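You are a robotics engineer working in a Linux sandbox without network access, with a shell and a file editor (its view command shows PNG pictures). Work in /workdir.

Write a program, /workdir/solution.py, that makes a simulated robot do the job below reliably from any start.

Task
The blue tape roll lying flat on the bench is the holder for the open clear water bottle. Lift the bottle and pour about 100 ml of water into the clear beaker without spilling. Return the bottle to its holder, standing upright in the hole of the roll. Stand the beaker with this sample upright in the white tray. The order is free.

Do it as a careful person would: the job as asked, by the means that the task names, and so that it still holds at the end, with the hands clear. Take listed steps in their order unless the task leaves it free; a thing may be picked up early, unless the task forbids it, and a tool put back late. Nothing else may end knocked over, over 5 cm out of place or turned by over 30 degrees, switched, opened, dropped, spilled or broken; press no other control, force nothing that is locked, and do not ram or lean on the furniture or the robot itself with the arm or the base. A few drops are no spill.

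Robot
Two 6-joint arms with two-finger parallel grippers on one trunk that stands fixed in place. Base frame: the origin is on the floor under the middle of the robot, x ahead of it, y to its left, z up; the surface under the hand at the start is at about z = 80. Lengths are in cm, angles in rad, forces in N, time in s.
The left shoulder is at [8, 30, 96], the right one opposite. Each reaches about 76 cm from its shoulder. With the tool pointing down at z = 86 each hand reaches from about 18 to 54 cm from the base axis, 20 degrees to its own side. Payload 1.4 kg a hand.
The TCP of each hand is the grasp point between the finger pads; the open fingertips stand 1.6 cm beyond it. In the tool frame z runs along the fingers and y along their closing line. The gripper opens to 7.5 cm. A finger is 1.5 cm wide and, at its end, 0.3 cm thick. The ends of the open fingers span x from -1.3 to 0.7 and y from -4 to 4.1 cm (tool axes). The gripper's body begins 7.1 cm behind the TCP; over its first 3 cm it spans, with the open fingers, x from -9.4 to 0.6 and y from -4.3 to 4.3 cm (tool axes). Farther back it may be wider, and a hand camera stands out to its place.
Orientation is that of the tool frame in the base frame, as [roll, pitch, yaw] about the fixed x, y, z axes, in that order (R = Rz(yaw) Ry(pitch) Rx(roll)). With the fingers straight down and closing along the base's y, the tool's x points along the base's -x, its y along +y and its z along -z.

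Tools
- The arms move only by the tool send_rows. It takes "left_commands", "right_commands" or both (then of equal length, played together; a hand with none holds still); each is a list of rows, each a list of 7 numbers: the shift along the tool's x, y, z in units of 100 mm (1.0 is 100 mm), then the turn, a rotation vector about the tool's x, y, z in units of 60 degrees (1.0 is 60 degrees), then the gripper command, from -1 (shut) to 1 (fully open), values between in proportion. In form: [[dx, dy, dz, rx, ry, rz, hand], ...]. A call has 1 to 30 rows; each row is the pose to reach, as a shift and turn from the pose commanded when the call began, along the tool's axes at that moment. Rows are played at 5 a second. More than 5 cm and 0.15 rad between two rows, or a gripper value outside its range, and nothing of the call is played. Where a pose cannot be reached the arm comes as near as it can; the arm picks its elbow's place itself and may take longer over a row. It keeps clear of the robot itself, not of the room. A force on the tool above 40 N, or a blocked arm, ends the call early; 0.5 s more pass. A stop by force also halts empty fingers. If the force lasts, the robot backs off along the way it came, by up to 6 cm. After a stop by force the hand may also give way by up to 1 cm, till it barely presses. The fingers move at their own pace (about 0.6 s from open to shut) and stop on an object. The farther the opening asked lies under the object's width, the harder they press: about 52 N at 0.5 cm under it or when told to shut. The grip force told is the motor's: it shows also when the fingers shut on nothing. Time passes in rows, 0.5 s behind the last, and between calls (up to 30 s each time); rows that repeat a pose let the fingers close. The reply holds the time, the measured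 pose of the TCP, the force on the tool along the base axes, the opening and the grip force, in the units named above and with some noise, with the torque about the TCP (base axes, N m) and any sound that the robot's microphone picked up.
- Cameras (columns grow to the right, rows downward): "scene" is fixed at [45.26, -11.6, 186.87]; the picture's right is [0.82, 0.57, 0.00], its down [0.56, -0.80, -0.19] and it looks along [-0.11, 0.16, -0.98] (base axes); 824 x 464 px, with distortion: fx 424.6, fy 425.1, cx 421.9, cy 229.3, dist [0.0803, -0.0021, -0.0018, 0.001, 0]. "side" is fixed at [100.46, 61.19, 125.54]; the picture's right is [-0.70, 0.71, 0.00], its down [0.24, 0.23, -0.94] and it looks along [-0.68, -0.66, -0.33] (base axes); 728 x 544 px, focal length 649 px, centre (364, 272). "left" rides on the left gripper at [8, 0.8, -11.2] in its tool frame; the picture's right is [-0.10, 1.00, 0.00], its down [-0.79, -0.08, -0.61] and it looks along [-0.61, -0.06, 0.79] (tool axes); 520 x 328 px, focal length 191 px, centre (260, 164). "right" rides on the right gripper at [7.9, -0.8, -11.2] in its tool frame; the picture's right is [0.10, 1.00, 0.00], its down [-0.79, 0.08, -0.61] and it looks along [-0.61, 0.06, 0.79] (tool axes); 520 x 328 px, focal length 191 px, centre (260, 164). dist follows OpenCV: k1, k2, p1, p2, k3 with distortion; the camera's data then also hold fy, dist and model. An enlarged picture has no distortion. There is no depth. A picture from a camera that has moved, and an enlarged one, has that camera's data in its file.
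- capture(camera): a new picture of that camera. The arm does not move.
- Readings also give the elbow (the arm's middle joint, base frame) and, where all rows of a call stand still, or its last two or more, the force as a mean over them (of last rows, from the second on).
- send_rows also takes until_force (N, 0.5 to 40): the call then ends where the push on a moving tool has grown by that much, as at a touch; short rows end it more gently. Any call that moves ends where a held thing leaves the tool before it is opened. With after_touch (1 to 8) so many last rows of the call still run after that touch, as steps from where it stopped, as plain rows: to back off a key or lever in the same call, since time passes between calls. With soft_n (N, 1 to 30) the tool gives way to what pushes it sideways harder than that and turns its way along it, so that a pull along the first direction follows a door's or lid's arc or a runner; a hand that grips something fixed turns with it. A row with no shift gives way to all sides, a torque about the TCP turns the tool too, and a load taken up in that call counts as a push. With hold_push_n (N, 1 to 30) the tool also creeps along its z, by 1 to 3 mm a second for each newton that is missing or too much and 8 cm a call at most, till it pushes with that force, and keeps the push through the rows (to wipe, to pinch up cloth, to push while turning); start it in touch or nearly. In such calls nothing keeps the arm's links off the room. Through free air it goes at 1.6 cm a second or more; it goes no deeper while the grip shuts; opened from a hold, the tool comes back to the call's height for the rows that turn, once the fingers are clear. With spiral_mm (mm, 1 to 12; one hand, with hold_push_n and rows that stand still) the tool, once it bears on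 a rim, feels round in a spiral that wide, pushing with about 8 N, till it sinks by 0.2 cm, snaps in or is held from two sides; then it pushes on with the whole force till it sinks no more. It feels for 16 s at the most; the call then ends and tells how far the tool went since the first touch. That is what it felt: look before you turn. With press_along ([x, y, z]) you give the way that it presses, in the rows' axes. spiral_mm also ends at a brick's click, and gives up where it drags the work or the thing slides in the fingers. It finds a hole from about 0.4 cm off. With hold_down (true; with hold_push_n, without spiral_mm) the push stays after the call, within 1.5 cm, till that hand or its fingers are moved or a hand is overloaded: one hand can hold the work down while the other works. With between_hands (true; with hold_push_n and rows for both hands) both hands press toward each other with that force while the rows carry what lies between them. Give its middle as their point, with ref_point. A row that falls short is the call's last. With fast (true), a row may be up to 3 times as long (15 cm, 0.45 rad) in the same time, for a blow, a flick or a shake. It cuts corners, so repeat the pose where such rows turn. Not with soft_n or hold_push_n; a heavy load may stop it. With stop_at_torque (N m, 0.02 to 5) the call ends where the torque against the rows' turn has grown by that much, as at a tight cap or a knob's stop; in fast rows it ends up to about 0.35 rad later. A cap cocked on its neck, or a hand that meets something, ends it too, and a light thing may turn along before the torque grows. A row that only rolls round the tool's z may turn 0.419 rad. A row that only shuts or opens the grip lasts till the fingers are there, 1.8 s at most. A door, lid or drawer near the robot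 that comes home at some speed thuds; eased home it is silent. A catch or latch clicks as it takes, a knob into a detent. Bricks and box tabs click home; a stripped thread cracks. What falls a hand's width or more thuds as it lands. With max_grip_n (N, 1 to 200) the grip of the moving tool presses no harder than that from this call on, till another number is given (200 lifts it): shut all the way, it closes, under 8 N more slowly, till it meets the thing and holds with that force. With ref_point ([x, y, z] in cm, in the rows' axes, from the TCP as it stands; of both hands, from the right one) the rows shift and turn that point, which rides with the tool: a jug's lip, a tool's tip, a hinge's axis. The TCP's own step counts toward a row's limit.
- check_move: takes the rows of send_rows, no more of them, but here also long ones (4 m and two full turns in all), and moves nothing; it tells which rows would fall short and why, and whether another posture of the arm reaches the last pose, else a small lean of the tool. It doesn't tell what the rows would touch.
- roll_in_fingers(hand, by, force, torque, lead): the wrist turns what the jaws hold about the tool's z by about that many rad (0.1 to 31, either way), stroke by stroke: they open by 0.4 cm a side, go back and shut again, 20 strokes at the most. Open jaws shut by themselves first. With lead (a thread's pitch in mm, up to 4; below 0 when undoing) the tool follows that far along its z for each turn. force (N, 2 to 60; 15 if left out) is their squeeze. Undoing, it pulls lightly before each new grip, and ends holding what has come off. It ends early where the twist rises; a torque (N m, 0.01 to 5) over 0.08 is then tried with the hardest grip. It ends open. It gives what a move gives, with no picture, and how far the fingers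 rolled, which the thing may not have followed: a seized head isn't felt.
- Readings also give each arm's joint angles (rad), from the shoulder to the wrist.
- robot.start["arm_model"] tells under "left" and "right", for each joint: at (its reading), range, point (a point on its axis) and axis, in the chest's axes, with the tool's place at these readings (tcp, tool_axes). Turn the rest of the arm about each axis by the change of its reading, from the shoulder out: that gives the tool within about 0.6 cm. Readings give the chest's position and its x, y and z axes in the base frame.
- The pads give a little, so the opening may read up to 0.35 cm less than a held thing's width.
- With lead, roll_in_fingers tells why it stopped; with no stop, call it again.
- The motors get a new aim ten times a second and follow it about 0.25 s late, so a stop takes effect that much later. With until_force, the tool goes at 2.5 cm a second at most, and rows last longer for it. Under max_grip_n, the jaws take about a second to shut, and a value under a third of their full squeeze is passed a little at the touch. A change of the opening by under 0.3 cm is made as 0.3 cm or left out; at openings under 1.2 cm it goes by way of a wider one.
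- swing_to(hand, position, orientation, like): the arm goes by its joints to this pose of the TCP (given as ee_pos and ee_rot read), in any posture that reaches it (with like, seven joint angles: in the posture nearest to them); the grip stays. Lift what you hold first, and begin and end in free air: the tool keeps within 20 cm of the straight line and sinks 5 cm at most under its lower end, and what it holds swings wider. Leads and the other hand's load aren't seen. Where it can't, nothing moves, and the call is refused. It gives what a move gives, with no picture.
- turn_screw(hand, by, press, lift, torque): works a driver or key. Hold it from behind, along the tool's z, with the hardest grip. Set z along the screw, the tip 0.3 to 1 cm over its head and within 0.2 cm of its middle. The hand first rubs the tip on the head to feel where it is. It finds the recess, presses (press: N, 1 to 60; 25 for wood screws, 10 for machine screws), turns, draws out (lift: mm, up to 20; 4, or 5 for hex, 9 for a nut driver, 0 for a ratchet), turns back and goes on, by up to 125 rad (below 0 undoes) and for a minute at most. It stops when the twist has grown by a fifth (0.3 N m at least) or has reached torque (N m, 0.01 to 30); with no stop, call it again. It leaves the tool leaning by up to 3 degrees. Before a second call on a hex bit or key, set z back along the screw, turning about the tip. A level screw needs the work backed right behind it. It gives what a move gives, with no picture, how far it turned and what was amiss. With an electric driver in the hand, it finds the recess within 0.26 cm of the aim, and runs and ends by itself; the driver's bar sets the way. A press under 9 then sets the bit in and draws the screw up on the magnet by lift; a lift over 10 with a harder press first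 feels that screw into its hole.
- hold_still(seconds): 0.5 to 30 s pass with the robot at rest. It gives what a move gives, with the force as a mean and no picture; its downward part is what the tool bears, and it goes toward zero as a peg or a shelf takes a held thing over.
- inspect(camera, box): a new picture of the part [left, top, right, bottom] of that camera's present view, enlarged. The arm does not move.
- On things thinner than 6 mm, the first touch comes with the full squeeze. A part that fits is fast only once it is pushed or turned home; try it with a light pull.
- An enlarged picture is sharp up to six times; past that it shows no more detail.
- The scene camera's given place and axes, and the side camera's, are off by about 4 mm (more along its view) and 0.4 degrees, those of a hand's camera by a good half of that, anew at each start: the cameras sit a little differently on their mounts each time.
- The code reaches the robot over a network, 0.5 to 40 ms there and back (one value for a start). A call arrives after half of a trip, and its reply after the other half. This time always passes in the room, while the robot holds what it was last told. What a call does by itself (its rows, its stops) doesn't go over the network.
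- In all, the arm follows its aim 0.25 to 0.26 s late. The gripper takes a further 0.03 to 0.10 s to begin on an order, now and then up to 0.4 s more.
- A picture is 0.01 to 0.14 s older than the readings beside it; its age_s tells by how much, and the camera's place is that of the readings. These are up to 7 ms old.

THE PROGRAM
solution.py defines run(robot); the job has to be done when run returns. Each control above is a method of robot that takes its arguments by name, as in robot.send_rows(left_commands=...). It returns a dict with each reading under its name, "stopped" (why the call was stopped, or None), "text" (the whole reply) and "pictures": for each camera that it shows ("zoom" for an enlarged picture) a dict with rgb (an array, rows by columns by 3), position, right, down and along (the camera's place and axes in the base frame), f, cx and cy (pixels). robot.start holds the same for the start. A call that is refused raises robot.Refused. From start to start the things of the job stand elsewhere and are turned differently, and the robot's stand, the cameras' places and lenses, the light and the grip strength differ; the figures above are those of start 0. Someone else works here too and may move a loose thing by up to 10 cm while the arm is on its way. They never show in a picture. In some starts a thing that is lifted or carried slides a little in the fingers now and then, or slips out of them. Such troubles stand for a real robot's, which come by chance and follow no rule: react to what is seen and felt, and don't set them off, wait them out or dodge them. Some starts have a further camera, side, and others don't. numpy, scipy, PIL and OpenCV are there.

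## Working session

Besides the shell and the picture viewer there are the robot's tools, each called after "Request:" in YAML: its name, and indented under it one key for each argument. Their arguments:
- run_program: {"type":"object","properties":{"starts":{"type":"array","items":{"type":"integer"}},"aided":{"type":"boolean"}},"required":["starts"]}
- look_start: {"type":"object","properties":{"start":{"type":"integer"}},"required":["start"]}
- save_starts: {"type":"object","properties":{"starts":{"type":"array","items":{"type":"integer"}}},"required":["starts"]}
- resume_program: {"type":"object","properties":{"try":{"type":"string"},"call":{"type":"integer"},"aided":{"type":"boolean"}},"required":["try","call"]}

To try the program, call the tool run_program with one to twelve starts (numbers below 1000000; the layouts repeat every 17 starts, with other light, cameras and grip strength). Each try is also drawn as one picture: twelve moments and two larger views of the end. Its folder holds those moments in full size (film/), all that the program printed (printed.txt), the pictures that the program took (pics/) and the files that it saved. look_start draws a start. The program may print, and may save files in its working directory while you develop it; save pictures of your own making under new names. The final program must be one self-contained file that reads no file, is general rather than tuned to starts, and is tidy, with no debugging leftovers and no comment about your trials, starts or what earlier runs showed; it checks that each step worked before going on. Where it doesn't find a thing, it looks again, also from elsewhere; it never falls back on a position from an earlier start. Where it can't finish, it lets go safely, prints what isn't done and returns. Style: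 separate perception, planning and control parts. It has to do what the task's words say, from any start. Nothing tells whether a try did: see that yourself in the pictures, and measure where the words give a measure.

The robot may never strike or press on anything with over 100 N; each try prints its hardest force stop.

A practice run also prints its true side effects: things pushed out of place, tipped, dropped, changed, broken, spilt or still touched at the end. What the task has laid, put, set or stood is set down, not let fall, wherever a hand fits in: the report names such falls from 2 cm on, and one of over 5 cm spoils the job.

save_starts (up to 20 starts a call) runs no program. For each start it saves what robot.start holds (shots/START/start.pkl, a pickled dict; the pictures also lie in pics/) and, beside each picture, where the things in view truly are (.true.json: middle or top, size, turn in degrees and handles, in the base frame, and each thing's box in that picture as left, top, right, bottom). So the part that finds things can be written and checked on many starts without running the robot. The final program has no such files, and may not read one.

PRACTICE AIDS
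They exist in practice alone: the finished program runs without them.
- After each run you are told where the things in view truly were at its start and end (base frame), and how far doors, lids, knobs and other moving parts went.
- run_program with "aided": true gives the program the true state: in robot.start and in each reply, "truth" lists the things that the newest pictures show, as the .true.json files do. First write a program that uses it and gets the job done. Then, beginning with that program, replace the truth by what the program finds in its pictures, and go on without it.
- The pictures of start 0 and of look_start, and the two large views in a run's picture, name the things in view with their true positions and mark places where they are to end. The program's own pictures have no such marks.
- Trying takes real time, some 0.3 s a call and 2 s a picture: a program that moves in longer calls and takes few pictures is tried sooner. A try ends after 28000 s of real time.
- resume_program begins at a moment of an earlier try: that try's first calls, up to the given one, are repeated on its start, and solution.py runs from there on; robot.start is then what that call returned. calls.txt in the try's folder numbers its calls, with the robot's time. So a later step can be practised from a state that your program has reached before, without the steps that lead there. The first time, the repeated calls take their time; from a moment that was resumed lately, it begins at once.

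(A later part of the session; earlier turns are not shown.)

View /workdir/v/a.png

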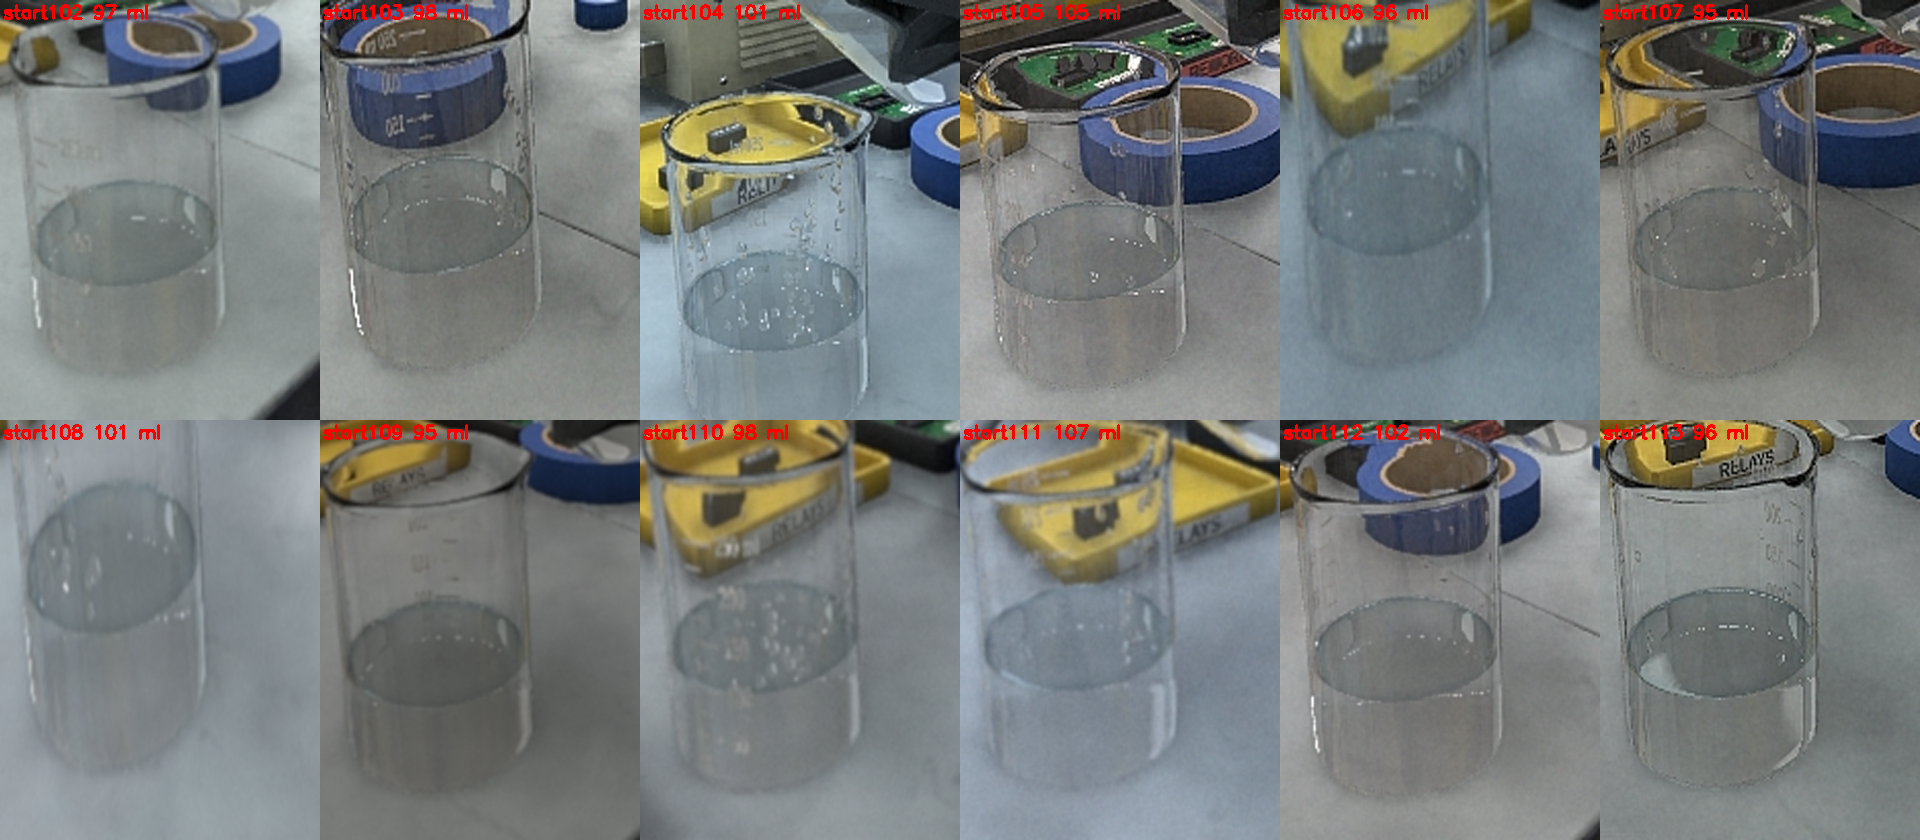

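View /workdir/runs/022_start109/film.png

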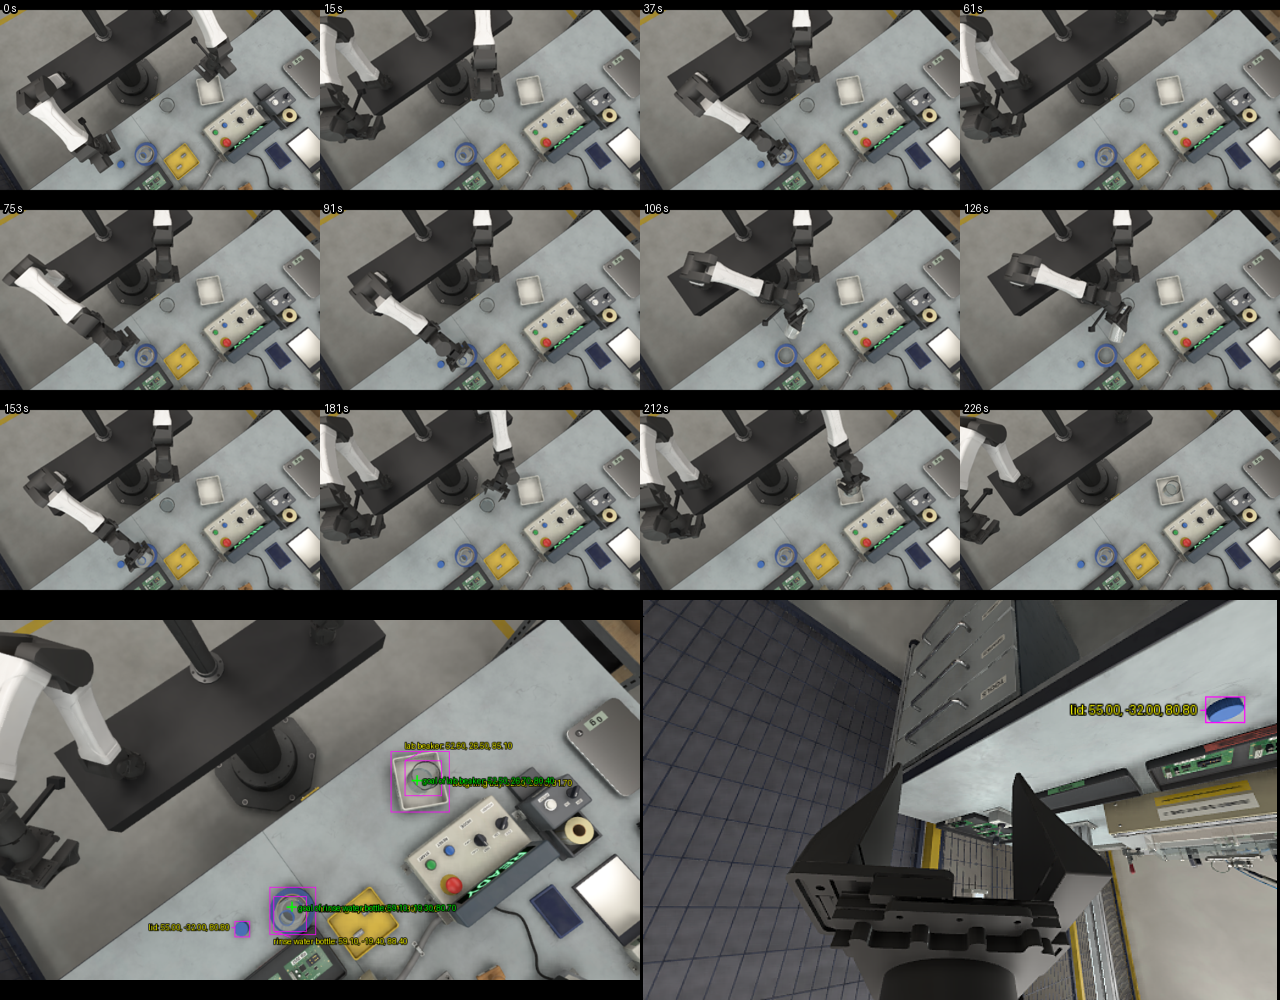

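```bash
cd /workdir; sed -n 20,60p runs/022_start109/calls.txt | tr '\n' ';'; echo; ls runs/022_start109/pics/*.png | sed -n 14,40p | xargs -n1 basename | tr '\n' ' '
```

```text
20 26.7 s inspect;21 28.1 s send_rows;22 28.1 s inspect;23 28.2 s inspect;24 29.7 s send_rows;25 30.5 s send_rows;26 31.2 s send_rows;27 31.9 s send_rows;28 31.9 s inspect;29 32.7 s send_rows;30 32.7 s inspect;31 32.7 s inspect;32 34.7 s send_rows;33 37.0 s send_rows;34 38.7 s send_rows;35 40.2 s send_rows;36 40.3 s inspect;37 43.2 s send_rows;38 45.4 s send_rows;39 51.9 s send_rows;40 54.8 s send_rows;41 61.4 s send_rows;42 62.1 s send_rows;43 62.1 s capture;44 62.2 s inspect;45 62.4 s inspect;46 62.5 s inspect;47 62.7 s inspect;48 67.3 s send_rows;49 67.3 s inspect;50 67.3 s inspect;51 69.1 s send_rows;52 69.1 s inspect;53 69.1 s inspect;54 69.4 s inspect;55 75.0 s send_rows;56 75.7 s send_rows;57 75.7 s inspect;58 75.8 s inspect;59 78.8 s send_rows;60 78.8 s inspect;
016_zoom.png 019_zoom.png 020_zoom.png 022_zoom.png 023_zoom.png 025_zoom.png 026_zoom.png 032_zoom.png 034_zoom.png 035_zoom.png 041_zoom.png 051_scene.png 052_zoom.png 053_zoom.png 054_zoom.png 055_zoom.png 058_zoom.png 059_zoom.png 061_zoom.png 062_zoom.png 063_zoom.png 067_zoom.png 068_zoom.png 070_zoom.png 071_zoom.png 074_zoom.png 075_zoom.png 
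```

View /workdir/runs/022_start112/film.png

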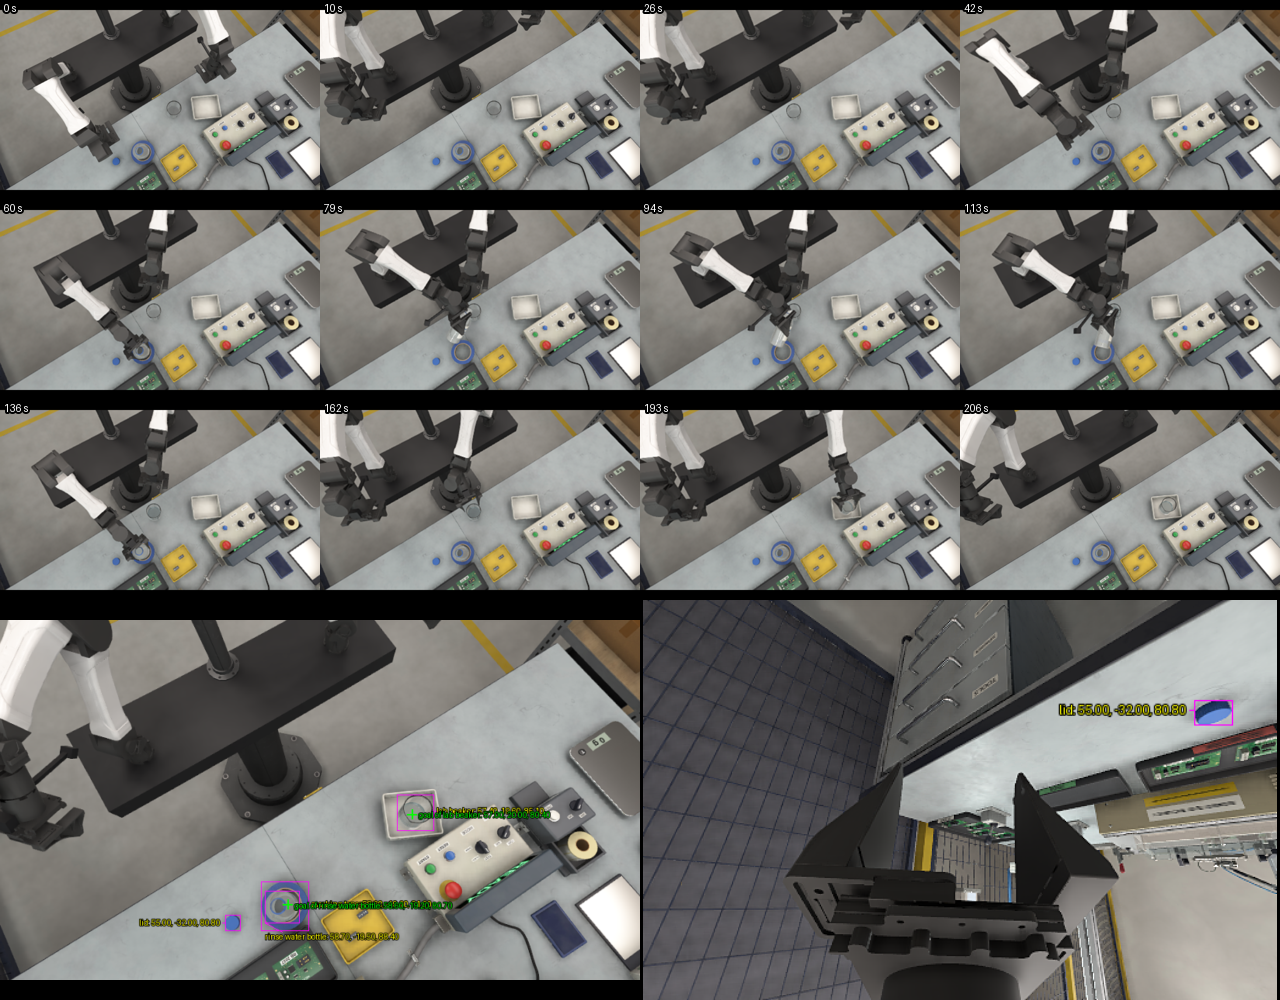

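Request:
run_program:
  starts: [114,115,116,117,118,2000,2001,2002,2003,2004,2005,2006]

```text
start 114: the program ran to its end; ended at 214 s after 178 calls; force stops 0; side effects: none; picture: runs/023_start114/film.png
truly, at the start (base frame, cm): rinse water bottle middle [48.0, -19.0, 88.4], turned 90.0 degrees; lab beaker middle [52.6, 6.7, 84.7], turned 20.0 degrees; masking tape middle [48.5, -19.0, 81.2], turned 90.0 degrees; weighing tray top [35.9, 19.8, 80.4], turned 11.0 degrees; lid middle [45.0, -32.0, 80.8], turned 90.0 degrees; weighing tray middle [35.9, 19.8, 81.7], turned 11.0 degrees; reset button middle [60.5, 20.5, 86.0], slid to -0.0 (shut 0.0, open 0.4); mode dial middle [63.0, 28.0, 86.4], turned to 0.0 degrees (shut 0.0, open 120.0); tester power switch middle [63.0, 34.8, 86.4], turned to 60.0 degrees (shut 0.0, open 60.0); rework tray middle [62.0, -30.0, 81.1], turned 90.0 degrees; empty-socket board middle [62.0, -24.0, 81.0], turned 90.0 degrees; empty-socket board middle [62.0, -36.0, 81.0], turned 88.0 degrees; start button middle [60.5, 14.7, 86.0], slid to -0.0 (shut 0.0, open 0.4); print button middle [65.8, 45.7, 89.0], slid to -0.0 (shut 0.0, open 0.4); emergency stop button middle [67.0, 15.5, 87.8], slid to 0.0 (shut 0.0, open 0.8); plug-in relay middle [63.5, -9.5, 81.0], turned 90.0 degrees
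truly, at the end (base frame, cm): rinse water bottle middle [48.6, -19.0, 88.4], turned 89.0 degrees; lab beaker middle [36.1, 19.5, 85.1], turned 6.0 degrees; masking tape middle [48.3, -19.1, 81.2], turned 90.0 degrees; weighing tray top [35.9, 19.8, 80.4], turned 11.0 degrees; lid middle [45.0, -32.0, 80.8], turned 90.0 degrees; weighing tray middle [35.9, 19.8, 81.7], turned 11.0 degrees
truly, parts that move: reset button slides from 0 (shut) to 4 (open) mm: -0 at the start, -0 to -0 on the way, -0 at the end; mode dial turns from 0 (shut) to 120 (open) degrees: 0 at the start, 0 to 0 on the way, 0 at the end; tester power switch turns from 0 (shut) to 60 (open) degrees: 60 at the start, 60 to 60 on the way, 60 at the end; start button slides from 0 (shut) to 4 (open) mm: -0 at the start, -0 to -0 on the way, -0 at the end; print button slides from 0 (shut) to 4 (open) mm: -0 at the start, -0 to -0 on the way, -0 at the end; emergency stop button slides from 0 (shut) to 8 (open) mm: 0 at the start, 0 to 0 on the way, 0 at the end; printer switch turns from 0 (shut) to 60 (open) degrees: 60 at the start, 60 to 60 on the way, 60 at the end; outer clamp bar turns from 0 (shut) to 88 (open) degrees: 0 at the start, 0 to 0 on the way, 0 at the end
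Trouble: the beaker slid in the fingers
Done, with 101 ml in the beaker.

start 115: the program ran to its end; ended at 171 s after 139 calls; force stops 0; side effects: none; picture: runs/023_start115/film.png
truly, at the start (base frame, cm): rinse water bottle middle [48.0, -24.0, 88.4], turned 90.0 degrees; lab beaker middle [41.5, -8.2, 84.7], turned -46.0 degrees; masking tape middle [48.5, -24.0, 81.2], turned 90.0 degrees; weighing tray top [39.0, 19.1, 80.4], turned 73.0 degrees; weighing tray middle [39.0, 19.1, 81.7], turned 73.0 degrees; lid middle [45.0, -37.0, 80.8], turned 90.0 degrees; tester power switch middle [63.0, 29.8, 86.4], turned to 60.0 degrees (shut 0.0, open 60.0); mode dial middle [63.0, 23.0, 86.4], turned to 0.0 degrees (shut 0.0, open 120.0); reset button middle [60.5, 15.5, 86.0], slid to -0.0 (shut 0.0, open 0.4); print button middle [65.8, 40.7, 89.0], slid to -0.0 (shut 0.0, open 0.4); start button middle [60.5, 9.7, 86.0], slid to -0.0 (shut 0.0, open 0.4); printer switch middle [66.6, 46.5, 89.5], turned to 60.0 degrees (shut 0.0, open 60.0); empty-socket board middle [62.0, -29.0, 81.0], turned 90.0 degrees; rework tray middle [62.0, -35.0, 81.1], turned 90.0 degrees; emergency stop button middle [67.0, 10.5, 87.8], slid to 0.0 (shut 0.0, open 0.8); empty-socket board middle [62.0, -41.0, 81.0], turned 88.0 degrees
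truly, at the end (base frame, cm): rinse water bottle middle [48.5, -23.6, 88.4], turned 88.0 degrees; lab beaker middle [39.3, 18.9, 85.1], turned -8.0 degrees; masking tape middle [48.4, -24.0, 81.2], turned 90.0 degrees; weighing tray top [39.0, 19.1, 80.4], turned 73.0 degrees; lid middle [45.0, -37.0, 80.8], turned 90.0 degrees; weighing tray middle [39.0, 19.1, 81.7], turned 73.0 degrees; tester power switch middle [63.0, 29.8, 86.4], turned to 60.0 degrees (shut 0.0, open 60.0); print button middle [65.8, 40.7, 89.0], slid to -0.0 (shut 0.0, open 0.4); empty-socket board middle [62.0, -41.0, 81.0], turned 88.0 degrees; rework tray middle [62.0, -35.0, 81.1], turned 90.0 degrees; printer switch middle [66.6, 46.5, 89.5], turned to 60.0 degrees (shut 0.0, open 60.0); mode dial middle [63.0, 23.0, 86.4], turned to 0.0 degrees (shut 0.0, open 120.0); bench scale tare button middle [57.4, 62.5, 81.9], slid to -0.0 (shut 0.0, open 0.2); empty-socket board middle [62.0, -29.0, 81.0], turned 90.0 degrees; reset button middle [60.5, 15.5, 86.0], slid to -0.0 (shut 0.0, open 0.4)
truly, parts that move: tester power switch turns from 0 (shut) to 60 (open) degrees: 60 at the start, 60 to 60 on the way, 60 at the end; mode dial turns from 0 (shut) to 120 (open) degrees: 0 at the start, 0 to 0 on the way, 0 at the end; reset button slides from 0 (shut) to 4 (open) mm: -0 at the start, -0 to -0 on the way, -0 at the end; print button slides from 0 (shut) to 4 (open) mm: -0 at the start, -0 to -0 on the way, -0 at the end; start button slides from 0 (shut) to 4 (open) mm: -0 at the start, -0 to -0 on the way, -0 at the end; printer switch turns from 0 (shut) to 60 (open) degrees: 60 at the start, 60 to 60 on the way, 60 at the end; emergency stop button slides from 0 (shut) to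 8 (open) mm: 0 at the start, 0 to 0 on the way, 0 at the end; bench scale tare button slides from 0 (shut) to 2 (open) mm: -0 at the start, -0 to -0 on the way, -0 at the end
Done, with 100 ml in the beaker.

start 116: the program ran to its end; ended at 162 s after 138 calls; force stops 0; side effects: none; picture: runs/023_start116/film.png
truly, at the start (base frame, cm): rinse water bottle middle [48.0, -14.0, 88.4], turned 90.0 degrees; lab beaker middle [46.3, 4.4, 84.7], turned 138.0 degrees; masking tape middle [48.5, -14.0, 81.2], turned 90.0 degrees; weighing tray top [40.7, 22.3, 80.4], turned 0.0 degrees; lid middle [45.0, -27.0, 80.8], turned 90.0 degrees; weighing tray middle [40.7, 22.3, 81.7], turned 0.0 degrees; reset button middle [60.5, 25.5, 86.0], slid to -0.0 (shut 0.0, open 0.4); start button middle [60.5, 19.7, 86.0], slid to -0.0 (shut 0.0, open 0.4); mode dial middle [63.0, 33.0, 86.4], turned to 0.0 degrees (shut 0.0, open 120.0); empty-socket board middle [62.0, -31.0, 81.0], turned 88.0 degrees; rework tray middle [62.0, -25.0, 81.1], turned 90.0 degrees; tester power switch middle [63.0, 39.8, 86.4], turned to 60.0 degrees (shut 0.0, open 60.0); empty-socket board middle [62.0, -19.0, 81.0], turned 90.0 degrees; emergency stop button middle [67.0, 20.5, 87.8], slid to 0.0 (shut 0.0, open 0.8); print button middle [65.8, 50.7, 89.0], slid to -0.0 (shut 0.0, open 0.4); pass tray middle [62.0, -54.0, 81.1], turned 90.0 degrees
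truly, at the end (base frame, cm): rinse water bottle middle [48.5, -13.9, 88.4], turned 90.0 degrees; lab beaker middle [41.5, 22.2, 85.1], turned 148.0 degrees; masking tape middle [48.4, -14.0, 81.2], turned 90.0 degrees; weighing tray top [40.7, 22.3, 80.4], turned 0.0 degrees; lid middle [45.0, -27.0, 80.8], turned 90.0 degrees; weighing tray middle [40.7, 22.3, 81.7], turned 0.0 degrees; tester power switch middle [63.0, 39.8, 86.4], turned to 60.0 degrees (shut 0.0, open 60.0); reset button middle [60.5, 25.5, 86.0], slid to -0.0 (shut 0.0, open 0.4); mode dial middle [63.0, 33.0, 86.4], turned to 0.0 degrees (shut 0.0, open 120.0); empty-socket board middle [62.0, -31.0, 81.0], turned 88.0 degrees; start button middle [60.5, 19.7, 86.0], slid to -0.0 (shut 0.0, open 0.4); rework tray middle [62.0, -25.0, 81.1], turned 90.0 degrees; print button middle [65.8, 50.7, 89.0], slid to -0.0 (shut 0.0, open 0.4); pass tray middle [62.0, -54.0, 81.1], turned 90.0 degrees; empty-socket board middle [62.0, -19.0, 81.0], turned 90.0 degrees
truly, parts that move: reset button slides from 0 (shut) to 4 (open) mm: -0 at the start, -0 to -0 on the way, -0 at the end; start button slides from 0 (shut) to 4 (open) mm: -0 at the start, -0 to -0 on the way, -0 at the end; mode dial turns from 0 (shut) to 120 (open) degrees: 0 at the start, 0 to 0 on the way, 0 at the end; tester power switch turns from 0 (shut) to 60 (open) degrees: 60 at the start, 60 to 60 on the way, 60 at the end; emergency stop button slides from 0 (shut) to 8 (open) mm: 0 at the start, 0 to 0 on the way, 0 at the end; print button slides from 0 (shut) to 4 (open) mm: -0 at the start, -0 to -0 on the way, -0 at the end; printer switch turns from 0 (shut) to 60 (open) degrees: 60 at the start, 60 to 60 on the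 way, 60 at the end; outer clamp bar turns from 0 (shut) to 88 (open) degrees: 0 at the start, 0 to 0 on the way, 0 at the end
Done, with 107 ml in the beaker.

start 117: the program ran to its end; ended at 171 s after 135 calls; force stops 0; side effects: none; picture: runs/023_start117/film.png
truly, at the start (base frame, cm): rinse water bottle middle [58.0, -19.0, 88.4], turned 90.0 degrees; lab beaker middle [45.6, -1.7, 84.7], turned 138.0 degrees; masking tape middle [58.5, -19.0, 81.2], turned 90.0 degrees; weighing tray top [57.1, 15.5, 80.4], turned 72.0 degrees; lid middle [55.0, -32.0, 80.8], turned 90.0 degrees; weighing tray middle [57.1, 15.5, 81.7], turned 72.0 degrees; reset button middle [70.5, 20.5, 86.0], slid to -0.0 (shut 0.0, open 0.4); rework tray middle [72.0, -30.0, 81.1], turned 90.0 degrees; empty-socket board middle [72.0, -24.0, 81.0], turned 90.0 degrees; empty-socket board middle [72.0, -36.0, 81.0], turned 88.0 degrees; mode dial middle [73.0, 28.0, 86.4], turned to 0.0 degrees (shut 0.0, open 120.0); tester power switch middle [73.0, 34.8, 86.4], turned to 60.0 degrees (shut 0.0, open 60.0); start button middle [70.5, 14.7, 86.0], slid to -0.0 (shut 0.0, open 0.4); print button middle [75.8, 45.7, 89.0], slid to -0.0 (shut 0.0, open 0.4); plug-in relay middle [73.5, -9.5, 81.0], turned 90.0 degrees; emergency stop button middle [77.0, 15.5, 87.8], slid to 0.0 (shut 0.0, open 0.8)
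truly, at the end (base frame, cm): rinse water bottle middle [58.5, -18.8, 88.4], turned 90.0 degrees; lab beaker middle [56.8, 15.4, 85.1], turned 159.0 degrees; masking tape middle [58.4, -19.0, 81.2], turned 90.0 degrees; weighing tray top [57.1, 15.5, 80.4], turned 72.0 degrees; lid middle [55.0, -32.0, 80.8], turned 90.0 degrees; weighing tray middle [57.1, 15.5, 81.7], turned 72.0 degrees
truly, parts that move: reset button slides from 0 (shut) to 4 (open) mm: -0 at the start, -0 to -0 on the way, -0 at the end; mode dial turns from 0 (shut) to 120 (open) degrees: 0 at the start, 0 to 0 on the way, 0 at the end; tester power switch turns from 0 (shut) to 60 (open) degrees: 60 at the start, 60 to 60 on the way, 60 at the end; start button slides from 0 (shut) to 4 (open) mm: -0 at the start, -0 to -0 on the way, -0 at the end; print button slides from 0 (shut) to 4 (open) mm: -0 at the start, -0 to -0 on the way, -0 at the end; emergency stop button slides from 0 (shut) to 8 (open) mm: 0 at the start, 0 to 0 on the way, 0 at the end; printer switch turns from 0 (shut) to 60 (open) degrees: 60 at the start, 60 to 60 on the way, 60 at the end; outer clamp bar turns from 0 (shut) to 88 (open) degrees: 0 at the start, 0 to 0 on the way, 0 at the end
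Done, with 102 ml in the beaker.

start 118: the program ran to its end; ended at 161 s after 126 calls; force stops 0; side effects: none; picture: runs/023_start118/film.png
truly, at the start (base frame, cm): rinse water bottle middle [48.0, -24.0, 88.4], turned 90.0 degrees; lab beaker middle [42.5, -2.9, 84.7], turned -114.0 degrees; masking tape middle [48.5, -24.0, 81.2], turned 90.0 degrees; weighing tray top [46.9, 26.1, 80.4], turned -31.0 degrees; weighing tray middle [46.9, 26.1, 81.7], turned -31.0 degrees; lid middle [45.0, -37.0, 80.8], turned 90.0 degrees; tester power switch middle [63.0, 29.8, 86.4], turned to 60.0 degrees (shut 0.0, open 60.0); mode dial middle [63.0, 23.0, 86.4], turned to 0.0 degrees (shut 0.0, open 120.0); reset button middle [60.5, 15.5, 86.0], slid to -0.0 (shut 0.0, open 0.4); print button middle [65.8, 40.7, 89.0], slid to -0.0 (shut 0.0, open 0.4); start button middle [60.5, 9.7, 86.0], slid to -0.0 (shut 0.0, open 0.4); printer switch middle [66.6, 46.5, 89.5], turned to 60.0 degrees (shut 0.0, open 60.0); empty-socket board middle [62.0, -29.0, 81.0], turned 90.0 degrees; rework tray middle [62.0, -35.0, 81.1], turned 90.0 degrees; emergency stop button middle [67.0, 10.5, 87.8], slid to 0.0 (shut 0.0, open 0.8); empty-socket board middle [62.0, -41.0, 81.0], turned 88.0 degrees
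truly, at the end (base frame, cm): rinse water bottle middle [48.5, -24.1, 88.4], turned 90.0 degrees; lab beaker middle [47.5, 25.7, 85.1], turned -58.0 degrees; masking tape middle [48.3, -24.1, 81.2], turned 90.0 degrees; weighing tray top [46.9, 26.1, 80.4], turned -31.0 degrees; lid middle [45.0, -37.0, 80.8], turned 90.0 degrees; weighing tray middle [46.9, 26.1, 81.7], turned -31.0 degrees; tester power switch middle [63.0, 29.8, 86.4], turned to 60.0 degrees (shut 0.0, open 60.0); print button middle [65.8, 40.7, 89.0], slid to -0.0 (shut 0.0, open 0.4); empty-socket board middle [62.0, -41.0, 81.0], turned 88.0 degrees; rework tray middle [62.0, -35.0, 81.1], turned 90.0 degrees; printer switch middle [66.6, 46.5, 89.5], turned to 60.0 degrees (shut 0.0, open 60.0); bench scale tare button middle [57.4, 62.5, 81.9], slid to -0.0 (shut 0.0, open 0.2); empty-socket board middle [62.0, -29.0, 81.0], turned 90.0 degrees; mode dial middle [63.0, 23.0, 86.4], turned to 0.0 degrees (shut 0.0, open 120.0); reset button middle [60.5, 15.5, 86.0], slid to -0.0 (shut 0.0, open 0.4)
truly, parts that move: tester power switch turns from 0 (shut) to 60 (open) degrees: 60 at the start, 60 to 60 on the way, 60 at the end; mode dial turns from 0 (shut) to 120 (open) degrees: 0 at the start, 0 to 0 on the way, 0 at the end; reset button slides from 0 (shut) to 4 (open) mm: -0 at the start, -0 to -0 on the way, -0 at the end; print button slides from 0 (shut) to 4 (open) mm: -0 at the start, -0 to -0 on the way, -0 at the end; start button slides from 0 (shut) to 4 (open) mm: -0 at the start, -0 to -0 on the way, -0 at the end; printer switch turns from 0 (shut) to 60 (open) degrees: 60 at the start, 60 to 60 on the way, 60 at the end; emergency stop button slides from 0 (shut)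 to 8 (open) mm: 0 at the start, 0 to 0 on the way, 0 at the end; bench scale tare button slides from 0 (shut) to 2 (open) mm: -0 at the start, -0 to -0 on the way, -0 at the end
Done, with 103 ml in the beaker.

start 2000: the program ran to its end; ended at 221 s after 179 calls; force stops 0; side effects: none; picture: runs/023_start2000/film.png
truly, at the start (base frame, cm): rinse water bottle middle [53.0, -14.0, 88.4], turned 90.0 degrees; lab beaker middle [42.1, 10.1, 84.7], turned 17.0 degrees; masking tape middle [53.5, -14.0, 81.2], turned 90.0 degrees; weighing tray top [42.9, 24.4, 80.4], turned 179.0 degrees; weighing tray middle [42.9, 24.4, 81.7], turned 179.0 degrees; lid middle [50.0, -27.0, 80.8], turned 90.0 degrees; reset button middle [65.5, 25.5, 86.0], slid to -0.0 (shut 0.0, open 0.4); start button middle [65.5, 19.7, 86.0], slid to -0.0 (shut 0.0, open 0.4); empty-socket board middle [67.0, -31.0, 81.0], turned 88.0 degrees; mode dial middle [68.0, 33.0, 86.4], turned to 0.0 degrees (shut 0.0, open 120.0); rework tray middle [67.0, -25.0, 81.1], turned 90.0 degrees; tester power switch middle [68.0, 39.8, 86.4], turned to 60.0 degrees (shut 0.0, open 60.0); empty-socket board middle [67.0, -19.0, 81.0], turned 90.0 degrees; emergency stop button middle [72.0, 20.5, 87.8], slid to 0.0 (shut 0.0, open 0.8); pass tray middle [67.0, -54.0, 81.1], turned 90.0 degrees; print button middle [70.8, 50.7, 89.0], slid to -0.0 (shut 0.0, open 0.4)
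truly, at the end (base frame, cm): rinse water bottle middle [53.3, -13.9, 88.4], turned 95.0 degrees; lab beaker middle [43.5, 24.1, 85.1], turned 37.0 degrees; masking tape middle [53.4, -14.0, 81.2], turned 90.0 degrees; weighing tray top [42.9, 24.4, 80.4], turned 179.0 degrees; weighing tray middle [42.9, 24.4, 81.7], turned 179.0 degrees; lid middle [50.0, -27.0, 80.8], turned 90.0 degrees
truly, parts that move: reset button slides from 0 (shut) to 4 (open) mm: -0 at the start, -0 to -0 on the way, -0 at the end; start button slides from 0 (shut) to 4 (open) mm: -0 at the start, -0 to -0 on the way, -0 at the end; mode dial turns from 0 (shut) to 120 (open) degrees: 0 at the start, 0 to 0 on the way, 0 at the end; tester power switch turns from 0 (shut) to 60 (open) degrees: 60 at the start, 60 to 60 on the way, 60 at the end; emergency stop button slides from 0 (shut) to 8 (open) mm: 0 at the start, 0 to 0 on the way, 0 at the end; print button slides from 0 (shut) to 4 (open) mm: -0 at the start, -0 to -0 on the way, -0 at the end; printer switch turns from 0 (shut) to 60 (open) degrees: 60 at the start, 60 to 60 on the way, 60 at the end; acrylic lid turns from 0 (shut) to 80 (open) degrees: -0 at the start, -0 to -0 on the way, -0 at the end
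Trouble: the right arm was stopped: stopped in row 7 (right hand): the held thing left the tool; the commanded pose is now the measured one
Done, with 99 ml in the beaker.

start 2001: the program ran to its end; ended at 252 s after 179 calls; force stops 0; side effects: none; picture: runs/023_start2001/film.png
truly, at the start (base frame, cm): rinse water bottle middle [48.0, -19.0, 88.4], turned 90.0 degrees; lab beaker middle [52.6, 6.7, 84.7], turned 20.0 degrees; masking tape middle [48.5, -19.0, 81.2], turned 90.0 degrees; weighing tray top [35.9, 19.8, 80.4], turned 11.0 degrees; lid middle [45.0, -32.0, 80.8], turned 90.0 degrees; weighing tray middle [35.9, 19.8, 81.7], turned 11.0 degrees; reset button middle [60.5, 20.5, 86.0], slid to -0.0 (shut 0.0, open 0.4); mode dial middle [63.0, 28.0, 86.4], turned to 0.0 degrees (shut 0.0, open 120.0); tester power switch middle [63.0, 34.8, 86.4], turned to 60.0 degrees (shut 0.0, open 60.0); rework tray middle [62.0, -30.0, 81.1], turned 90.0 degrees; empty-socket board middle [62.0, -24.0, 81.0], turned 90.0 degrees; empty-socket board middle [62.0, -36.0, 81.0], turned 88.0 degrees; start button middle [60.5, 14.7, 86.0], slid to -0.0 (shut 0.0, open 0.4); print button middle [65.8, 45.7, 89.0], slid to -0.0 (shut 0.0, open 0.4); emergency stop button middle [67.0, 15.5, 87.8], slid to 0.0 (shut 0.0, open 0.8); plug-in relay middle [63.5, -9.5, 81.0], turned 90.0 degrees
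truly, at the end (base frame, cm): rinse water bottle middle [48.2, -18.9, 88.4], turned 90.0 degrees; lab beaker middle [36.2, 19.3, 85.1], turned 1.0 degrees; masking tape middle [48.2, -18.9, 81.2], turned 90.0 degrees; weighing tray top [35.9, 19.8, 80.4], turned 11.0 degrees; lid middle [45.0, -32.0, 80.8], turned 90.0 degrees; weighing tray middle [35.9, 19.8, 81.7], turned 11.0 degrees; tester power switch middle [63.0, 34.8, 86.4], turned to 60.0 degrees (shut 0.0, open 60.0); mode dial middle [63.0, 28.0, 86.4], turned to 0.0 degrees (shut 0.0, open 120.0); empty-socket board middle [62.0, -36.0, 81.0], turned 88.0 degrees; print button middle [65.8, 45.7, 89.0], slid to -0.0 (shut 0.0, open 0.4); reset button middle [60.5, 20.5, 86.0], slid to -0.0 (shut 0.0, open 0.4); rework tray middle [62.0, -30.0, 81.1], turned 90.0 degrees; printer switch middle [66.6, 51.5, 89.5], turned to 60.0 degrees (shut 0.0, open 60.0); empty-socket board middle [62.0, -24.0, 81.0], turned 90.0 degrees
truly, parts that move: reset button slides from 0 (shut) to 4 (open) mm: -0 at the start, -0 to -0 on the way, -0 at the end; mode dial turns from 0 (shut) to 120 (open) degrees: 0 at the start, 0 to 0 on the way, 0 at the end; tester power switch turns from 0 (shut) to 60 (open) degrees: 60 at the start, 60 to 60 on the way, 60 at the end; start button slides from 0 (shut) to 4 (open) mm: -0 at the start, -0 to -0 on the way, -0 at the end; print button slides from 0 (shut) to 4 (open) mm: -0 at the start, -0 to -0 on the way, -0 at the end; emergency stop button slides from 0 (shut) to 8 (open) mm: 0 at the start, 0 to 0 on the way, 0 at the end; printer switch turns from 0 (shut) to 60 (open) degrees: 60 at the start, 60 to 60 on the way, 60 at the end; outer clamp bar turns from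 0 (shut) to 88 (open) degrees: 0 at the start, 0 to 0 on the way, 0 at the end
Trouble: the beaker has been moved
Trouble: the beaker has been moved
Done, with 102 ml in the beaker.

start 2002: the program ran to its end; ended at 163 s after 132 calls; force stops 0; side effects: none; picture: runs/023_start2002/film.png
truly, at the start (base frame, cm): rinse water bottle middle [48.0, -24.0, 88.4], turned 90.0 degrees; lab beaker middle [41.5, -8.2, 84.7], turned -46.0 degrees; masking tape middle [48.5, -24.0, 81.2], turned 90.0 degrees; weighing tray top [39.0, 19.1, 80.4], turned 73.0 degrees; weighing tray middle [39.0, 19.1, 81.7], turned 73.0 degrees; lid middle [45.0, -37.0, 80.8], turned 90.0 degrees; tester power switch middle [63.0, 29.8, 86.4], turned to 60.0 degrees (shut 0.0, open 60.0); mode dial middle [63.0, 23.0, 86.4], turned to 0.0 degrees (shut 0.0, open 120.0); reset button middle [60.5, 15.5, 86.0], slid to -0.0 (shut 0.0, open 0.4); print button middle [65.8, 40.7, 89.0], slid to -0.0 (shut 0.0, open 0.4); start button middle [60.5, 9.7, 86.0], slid to -0.0 (shut 0.0, open 0.4); printer switch middle [66.6, 46.5, 89.5], turned to 60.0 degrees (shut 0.0, open 60.0); empty-socket board middle [62.0, -29.0, 81.0], turned 90.0 degrees; rework tray middle [62.0, -35.0, 81.1], turned 90.0 degrees; emergency stop button middle [67.0, 10.5, 87.8], slid to 0.0 (shut 0.0, open 0.8); empty-socket board middle [62.0, -41.0, 81.0], turned 88.0 degrees
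truly, at the end (base frame, cm): rinse water bottle middle [48.5, -24.1, 88.4], turned 89.0 degrees; lab beaker middle [38.8, 18.9, 85.1], turned -11.0 degrees; masking tape middle [48.4, -24.1, 81.2], turned 90.0 degrees; weighing tray top [39.0, 19.1, 80.4], turned 73.0 degrees; lid middle [45.0, -37.0, 80.8], turned 90.0 degrees; weighing tray middle [39.0, 19.1, 81.7], turned 73.0 degrees; tester power switch middle [63.0, 29.8, 86.4], turned to 60.0 degrees (shut 0.0, open 60.0); print button middle [65.8, 40.7, 89.0], slid to -0.0 (shut 0.0, open 0.4); empty-socket board middle [62.0, -41.0, 81.0], turned 88.0 degrees; rework tray middle [62.0, -35.0, 81.1], turned 90.0 degrees; printer switch middle [66.6, 46.5, 89.5], turned to 60.0 degrees (shut 0.0, open 60.0); empty-socket board middle [62.0, -29.0, 81.0], turned 90.0 degrees; bench scale tare button middle [57.4, 62.5, 81.9], slid to -0.0 (shut 0.0, open 0.2); mode dial middle [63.0, 23.0, 86.4], turned to 0.0 degrees (shut 0.0, open 120.0); reset button middle [60.5, 15.5, 86.0], slid to -0.0 (shut 0.0, open 0.4)
truly, parts that move: tester power switch turns from 0 (shut) to 60 (open) degrees: 60 at the start, 60 to 60 on the way, 60 at the end; mode dial turns from 0 (shut) to 120 (open) degrees: 0 at the start, 0 to 0 on the way, 0 at the end; reset button slides from 0 (shut) to 4 (open) mm: -0 at the start, -0 to -0 on the way, -0 at the end; print button slides from 0 (shut) to 4 (open) mm: -0 at the start, -0 to -0 on the way, -0 at the end; start button slides from 0 (shut) to 4 (open) mm: -0 at the start, -0 to -0 on the way, -0 at the end; printer switch turns from 0 (shut) to 60 (open) degrees: 60 at the start, 60 to 60 on the way, 60 at the end; emergency stop button slides from 0 (shut) to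 8 (open) mm: 0 at the start, 0 to 0 on the way, 0 at the end; bench scale tare button slides from 0 (shut) to 2 (open) mm: -0 at the start, -0 to -0 on the way, -0 at the end
Done, with 99 ml in the beaker.

start 2003: the program ran to its end; ended at 216 s after 175 calls; force stops 0; side effects: none; picture: runs/023_start2003/film.png
truly, at the start (base frame, cm): rinse water bottle middle [48.0, -14.0, 88.4], turned 90.0 degrees; lab beaker middle [46.3, 4.4, 84.7], turned 138.0 degrees; masking tape middle [48.5, -14.0, 81.2], turned 90.0 degrees; weighing tray top [40.7, 22.3, 80.4], turned 0.0 degrees; lid middle [45.0, -27.0, 80.8], turned 90.0 degrees; weighing tray middle [40.7, 22.3, 81.7], turned 0.0 degrees; reset button middle [60.5, 25.5, 86.0], slid to -0.0 (shut 0.0, open 0.4); start button middle [60.5, 19.7, 86.0], slid to -0.0 (shut 0.0, open 0.4); mode dial middle [63.0, 33.0, 86.4], turned to 0.0 degrees (shut 0.0, open 120.0); empty-socket board middle [62.0, -31.0, 81.0], turned 88.0 degrees; rework tray middle [62.0, -25.0, 81.1], turned 90.0 degrees; tester power switch middle [63.0, 39.8, 86.4], turned to 60.0 degrees (shut 0.0, open 60.0); empty-socket board middle [62.0, -19.0, 81.0], turned 90.0 degrees; emergency stop button middle [67.0, 20.5, 87.8], slid to 0.0 (shut 0.0, open 0.8); print button middle [65.8, 50.7, 89.0], slid to -0.0 (shut 0.0, open 0.4); pass tray middle [62.0, -54.0, 81.1], turned 90.0 degrees
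truly, at the end (base frame, cm): rinse water bottle middle [48.8, -13.6, 88.4], turned 83.0 degrees; lab beaker middle [41.5, 22.2, 85.1], turned 145.0 degrees; masking tape middle [48.7, -13.6, 81.2], turned 90.0 degrees; weighing tray top [40.7, 22.3, 80.4], turned 0.0 degrees; lid middle [45.0, -27.0, 80.8], turned 90.0 degrees; weighing tray middle [40.7, 22.3, 81.7], turned 0.0 degrees
truly, parts that move: reset button slides from 0 (shut) to 4 (open) mm: -0 at the start, -0 to -0 on the way, -0 at the end; start button slides from 0 (shut) to 4 (open) mm: -0 at the start, -0 to -0 on the way, -0 at the end; mode dial turns from 0 (shut) to 120 (open) degrees: 0 at the start, 0 to 0 on the way, 0 at the end; tester power switch turns from 0 (shut) to 60 (open) degrees: 60 at the start, 60 to 60 on the way, 60 at the end; emergency stop button slides from 0 (shut) to 8 (open) mm: 0 at the start, 0 to 0 on the way, 0 at the end; print button slides from 0 (shut) to 4 (open) mm: -0 at the start, -0 to -0 on the way, -0 at the end; printer switch turns from 0 (shut) to 60 (open) degrees: 60 at the start, 60 to 60 on the way, 60 at the end; outer clamp bar turns from 0 (shut) to 88 (open) degrees: 0 at the start, 0 to 0 on the way, 0 at the end
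Trouble: the right arm was stopped: stopped in row 5 (right hand): the held thing left the tool; the commanded pose is now the measured one
Done, with 99 ml in the beaker.

start 2004: the program ran to its end; ended at 174 s after 143 calls; force stops 0; side effects: none; picture: runs/023_start2004/film.png
truly, at the start (base frame, cm): rinse water bottle middle [58.0, -19.0, 88.4], turned 90.0 degrees; lab beaker middle [45.6, -1.7, 84.7], turned 138.0 degrees; masking tape middle [58.5, -19.0, 81.2], turned 90.0 degrees; weighing tray top [57.1, 15.5, 80.4], turned 72.0 degrees; lid middle [55.0, -32.0, 80.8], turned 90.0 degrees; weighing tray middle [57.1, 15.5, 81.7], turned 72.0 degrees; reset button middle [70.5, 20.5, 86.0], slid to -0.0 (shut 0.0, open 0.4); rework tray middle [72.0, -30.0, 81.1], turned 90.0 degrees; empty-socket board middle [72.0, -24.0, 81.0], turned 90.0 degrees; empty-socket board middle [72.0, -36.0, 81.0], turned 88.0 degrees; mode dial middle [73.0, 28.0, 86.4], turned to 0.0 degrees (shut 0.0, open 120.0); tester power switch middle [73.0, 34.8, 86.4], turned to 60.0 degrees (shut 0.0, open 60.0); start button middle [70.5, 14.7, 86.0], slid to -0.0 (shut 0.0, open 0.4); print button middle [75.8, 45.7, 89.0], slid to -0.0 (shut 0.0, open 0.4); emergency stop button middle [77.0, 15.5, 87.8], slid to 0.0 (shut 0.0, open 0.8); plug-in relay middle [73.5, -9.5, 81.0], turned 90.0 degrees
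truly, at the end (base frame, cm): rinse water bottle middle [58.4, -19.0, 88.4], turned 87.0 degrees; lab beaker middle [57.3, 15.2, 85.1], turned 159.0 degrees; masking tape middle [58.4, -19.0, 81.2], turned 90.0 degrees; weighing tray top [57.1, 15.5, 80.4], turned 72.0 degrees; lid middle [55.0, -32.0, 80.8], turned 90.0 degrees; weighing tray middle [57.1, 15.5, 81.7], turned 72.0 degrees
truly, parts that move: reset button slides from 0 (shut) to 4 (open) mm: -0 at the start, -0 to -0 on the way, -0 at the end; mode dial turns from 0 (shut) to 120 (open) degrees: 0 at the start, 0 to 0 on the way, 0 at the end; tester power switch turns from 0 (shut) to 60 (open) degrees: 60 at the start, 60 to 60 on the way, 60 at the end; start button slides from 0 (shut) to 4 (open) mm: -0 at the start, -0 to -0 on the way, -0 at the end; print button slides from 0 (shut) to 4 (open) mm: -0 at the start, -0 to -0 on the way, -0 at the end; emergency stop button slides from 0 (shut) to 8 (open) mm: 0 at the start, 0 to 0 on the way, 0 at the end; printer switch turns from 0 (shut) to 60 (open) degrees: 60 at the start, 60 to 60 on the way, 60 at the end; outer clamp bar turns from 0 (shut) to 88 (open) degrees: 0 at the start, 0 to 0 on the way, 0 at the end
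Done, with 100 ml in the beaker.

start 2005: the program ran to its end; ended at 168 s after 141 calls; force stops 0; side effects: none; picture: runs/023_start2005/film.png
truly, at the start (base frame, cm): rinse water bottle middle [48.0, -24.0, 88.4], turned 90.0 degrees; lab beaker middle [42.5, -2.9, 84.7], turned -114.0 degrees; masking tape middle [48.5, -24.0, 81.2], turned 90.0 degrees; weighing tray top [46.9, 26.1, 80.4], turned -31.0 degrees; weighing tray middle [46.9, 26.1, 81.7], turned -31.0 degrees; lid middle [45.0, -37.0, 80.8], turned 90.0 degrees; tester power switch middle [63.0, 29.8, 86.4], turned to 60.0 degrees (shut 0.0, open 60.0); mode dial middle [63.0, 23.0, 86.4], turned to 0.0 degrees (shut 0.0, open 120.0); reset button middle [60.5, 15.5, 86.0], slid to -0.0 (shut 0.0, open 0.4); print button middle [65.8, 40.7, 89.0], slid to -0.0 (shut 0.0, open 0.4); start button middle [60.5, 9.7, 86.0], slid to -0.0 (shut 0.0, open 0.4); printer switch middle [66.6, 46.5, 89.5], turned to 60.0 degrees (shut 0.0, open 60.0); empty-socket board middle [62.0, -29.0, 81.0], turned 90.0 degrees; rework tray middle [62.0, -35.0, 81.1], turned 90.0 degrees; emergency stop button middle [67.0, 10.5, 87.8], slid to 0.0 (shut 0.0, open 0.8); empty-socket board middle [62.0, -41.0, 81.0], turned 88.0 degrees
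truly, at the end (base frame, cm): rinse water bottle middle [48.2, -23.9, 88.4], turned 90.0 degrees; lab beaker middle [47.8, 26.0, 85.1], turned -56.0 degrees; masking tape middle [48.2, -24.0, 81.2], turned 90.0 degrees; weighing tray top [46.9, 26.1, 80.4], turned -31.0 degrees; lid middle [45.0, -37.0, 80.8], turned 90.0 degrees; weighing tray middle [46.9, 26.1, 81.7], turned -31.0 degrees; tester power switch middle [63.0, 29.8, 86.4], turned to 60.0 degrees (shut 0.0, open 60.0); empty-socket board middle [62.0, -41.0, 81.0], turned 88.0 degrees; rework tray middle [62.0, -35.0, 81.1], turned 90.0 degrees; print button middle [65.8, 40.7, 89.0], slid to -0.0 (shut 0.0, open 0.4); empty-socket board middle [62.0, -29.0, 81.0], turned 90.0 degrees; printer switch middle [66.6, 46.5, 89.5], turned to 60.0 degrees (shut 0.0, open 60.0); bench scale tare button middle [57.4, 62.5, 81.9], slid to -0.0 (shut 0.0, open 0.2); mode dial middle [63.0, 23.0, 86.4], turned to 0.0 degrees (shut 0.0, open 120.0); reset button middle [60.5, 15.5, 86.0], slid to -0.0 (shut 0.0, open 0.4)
truly, parts that move: tester power switch turns from 0 (shut) to 60 (open) degrees: 60 at the start, 60 to 60 on the way, 60 at the end; mode dial turns from 0 (shut) to 120 (open) degrees: 0 at the start, 0 to 0 on the way, 0 at the end; reset button slides from 0 (shut) to 4 (open) mm: -0 at the start, -0 to -0 on the way, -0 at the end; print button slides from 0 (shut) to 4 (open) mm: -0 at the start, -0 to -0 on the way, -0 at the end; start button slides from 0 (shut) to 4 (open) mm: -0 at the start, -0 to -0 on the way, -0 at the end; printer switch turns from 0 (shut) to 60 (open) degrees: 60 at the start, 60 to 60 on the way, 60 at the end; emergency stop button slides from 0 (shut)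 to 8 (open) mm: 0 at the start, 0 to 0 on the way, 0 at the end; bench scale tare button slides from 0 (shut) to 2 (open) mm: -0 at the start, -0 to -0 on the way, -0 at the end
Done, with 99 ml in the beaker.

start 2006: the program ran to its end; ended at 168 s after 135 calls; force stops 0; side effects: none; picture: runs/023_start2006/film.png
truly, at the start (base frame, cm): rinse water bottle middle [58.0, -19.0, 88.4], turned 90.0 degrees; lab beaker middle [44.6, -1.1, 84.7], turned -160.0 degrees; masking tape middle [58.5, -19.0, 81.2], turned 90.0 degrees; weighing tray top [51.1, 27.9, 80.4], turned 143.0 degrees; weighing tray middle [51.1, 27.9, 81.7], turned 143.0 degrees; lid middle [55.0, -32.0, 80.8], turned 90.0 degrees; reset button middle [70.5, 20.5, 86.0], slid to -0.0 (shut 0.0, open 0.4); rework tray middle [72.0, -30.0, 81.1], turned 90.0 degrees; mode dial middle [73.0, 28.0, 86.4], turned to 0.0 degrees (shut 0.0, open 120.0); empty-socket board middle [72.0, -24.0, 81.0], turned 90.0 degrees; tester power switch middle [73.0, 34.8, 86.4], turned to 60.0 degrees (shut 0.0, open 60.0); empty-socket board middle [72.0, -36.0, 81.0], turned 88.0 degrees; start button middle [70.5, 14.7, 86.0], slid to -0.0 (shut 0.0, open 0.4); print button middle [75.8, 45.7, 89.0], slid to -0.0 (shut 0.0, open 0.4); emergency stop button middle [77.0, 15.5, 87.8], slid to 0.0 (shut 0.0, open 0.8); plug-in relay middle [73.5, -9.5, 81.0], turned 90.0 degrees
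truly, at the end (base frame, cm): rinse water bottle middle [58.1, -19.0, 88.4], turned 90.0 degrees; lab beaker middle [51.1, 28.2, 85.1], turned -135.0 degrees; masking tape middle [58.3, -19.1, 81.2], turned 90.0 degrees; weighing tray top [51.1, 27.9, 80.4], turned 143.0 degrees; weighing tray middle [51.1, 27.9, 81.7], turned 143.0 degrees; lid middle [55.0, -32.0, 80.8], turned 90.0 degrees
truly, parts that move: reset button slides from 0 (shut) to 4 (open) mm: -0 at the start, -0 to -0 on the way, -0 at the end; mode dial turns from 0 (shut) to 120 (open) degrees: 0 at the start, 0 to 0 on the way, 0 at the end; tester power switch turns from 0 (shut) to 60 (open) degrees: 60 at the start, 60 to 60 on the way, 60 at the end; start button slides from 0 (shut) to 4 (open) mm: -0 at the start, -0 to -0 on the way, -0 at the end; print button slides from 0 (shut) to 4 (open) mm: -0 at the start, -0 to -0 on the way, -0 at the end; emergency stop button slides from 0 (shut) to 8 (open) mm: 0 at the start, 0 to 0 on the way, 0 at the end; printer switch turns from 0 (shut) to 60 (open) degrees: 60 at the start, 60 to 60 on the way, 60 at the end
Done, with 101 ml in the beaker.
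```

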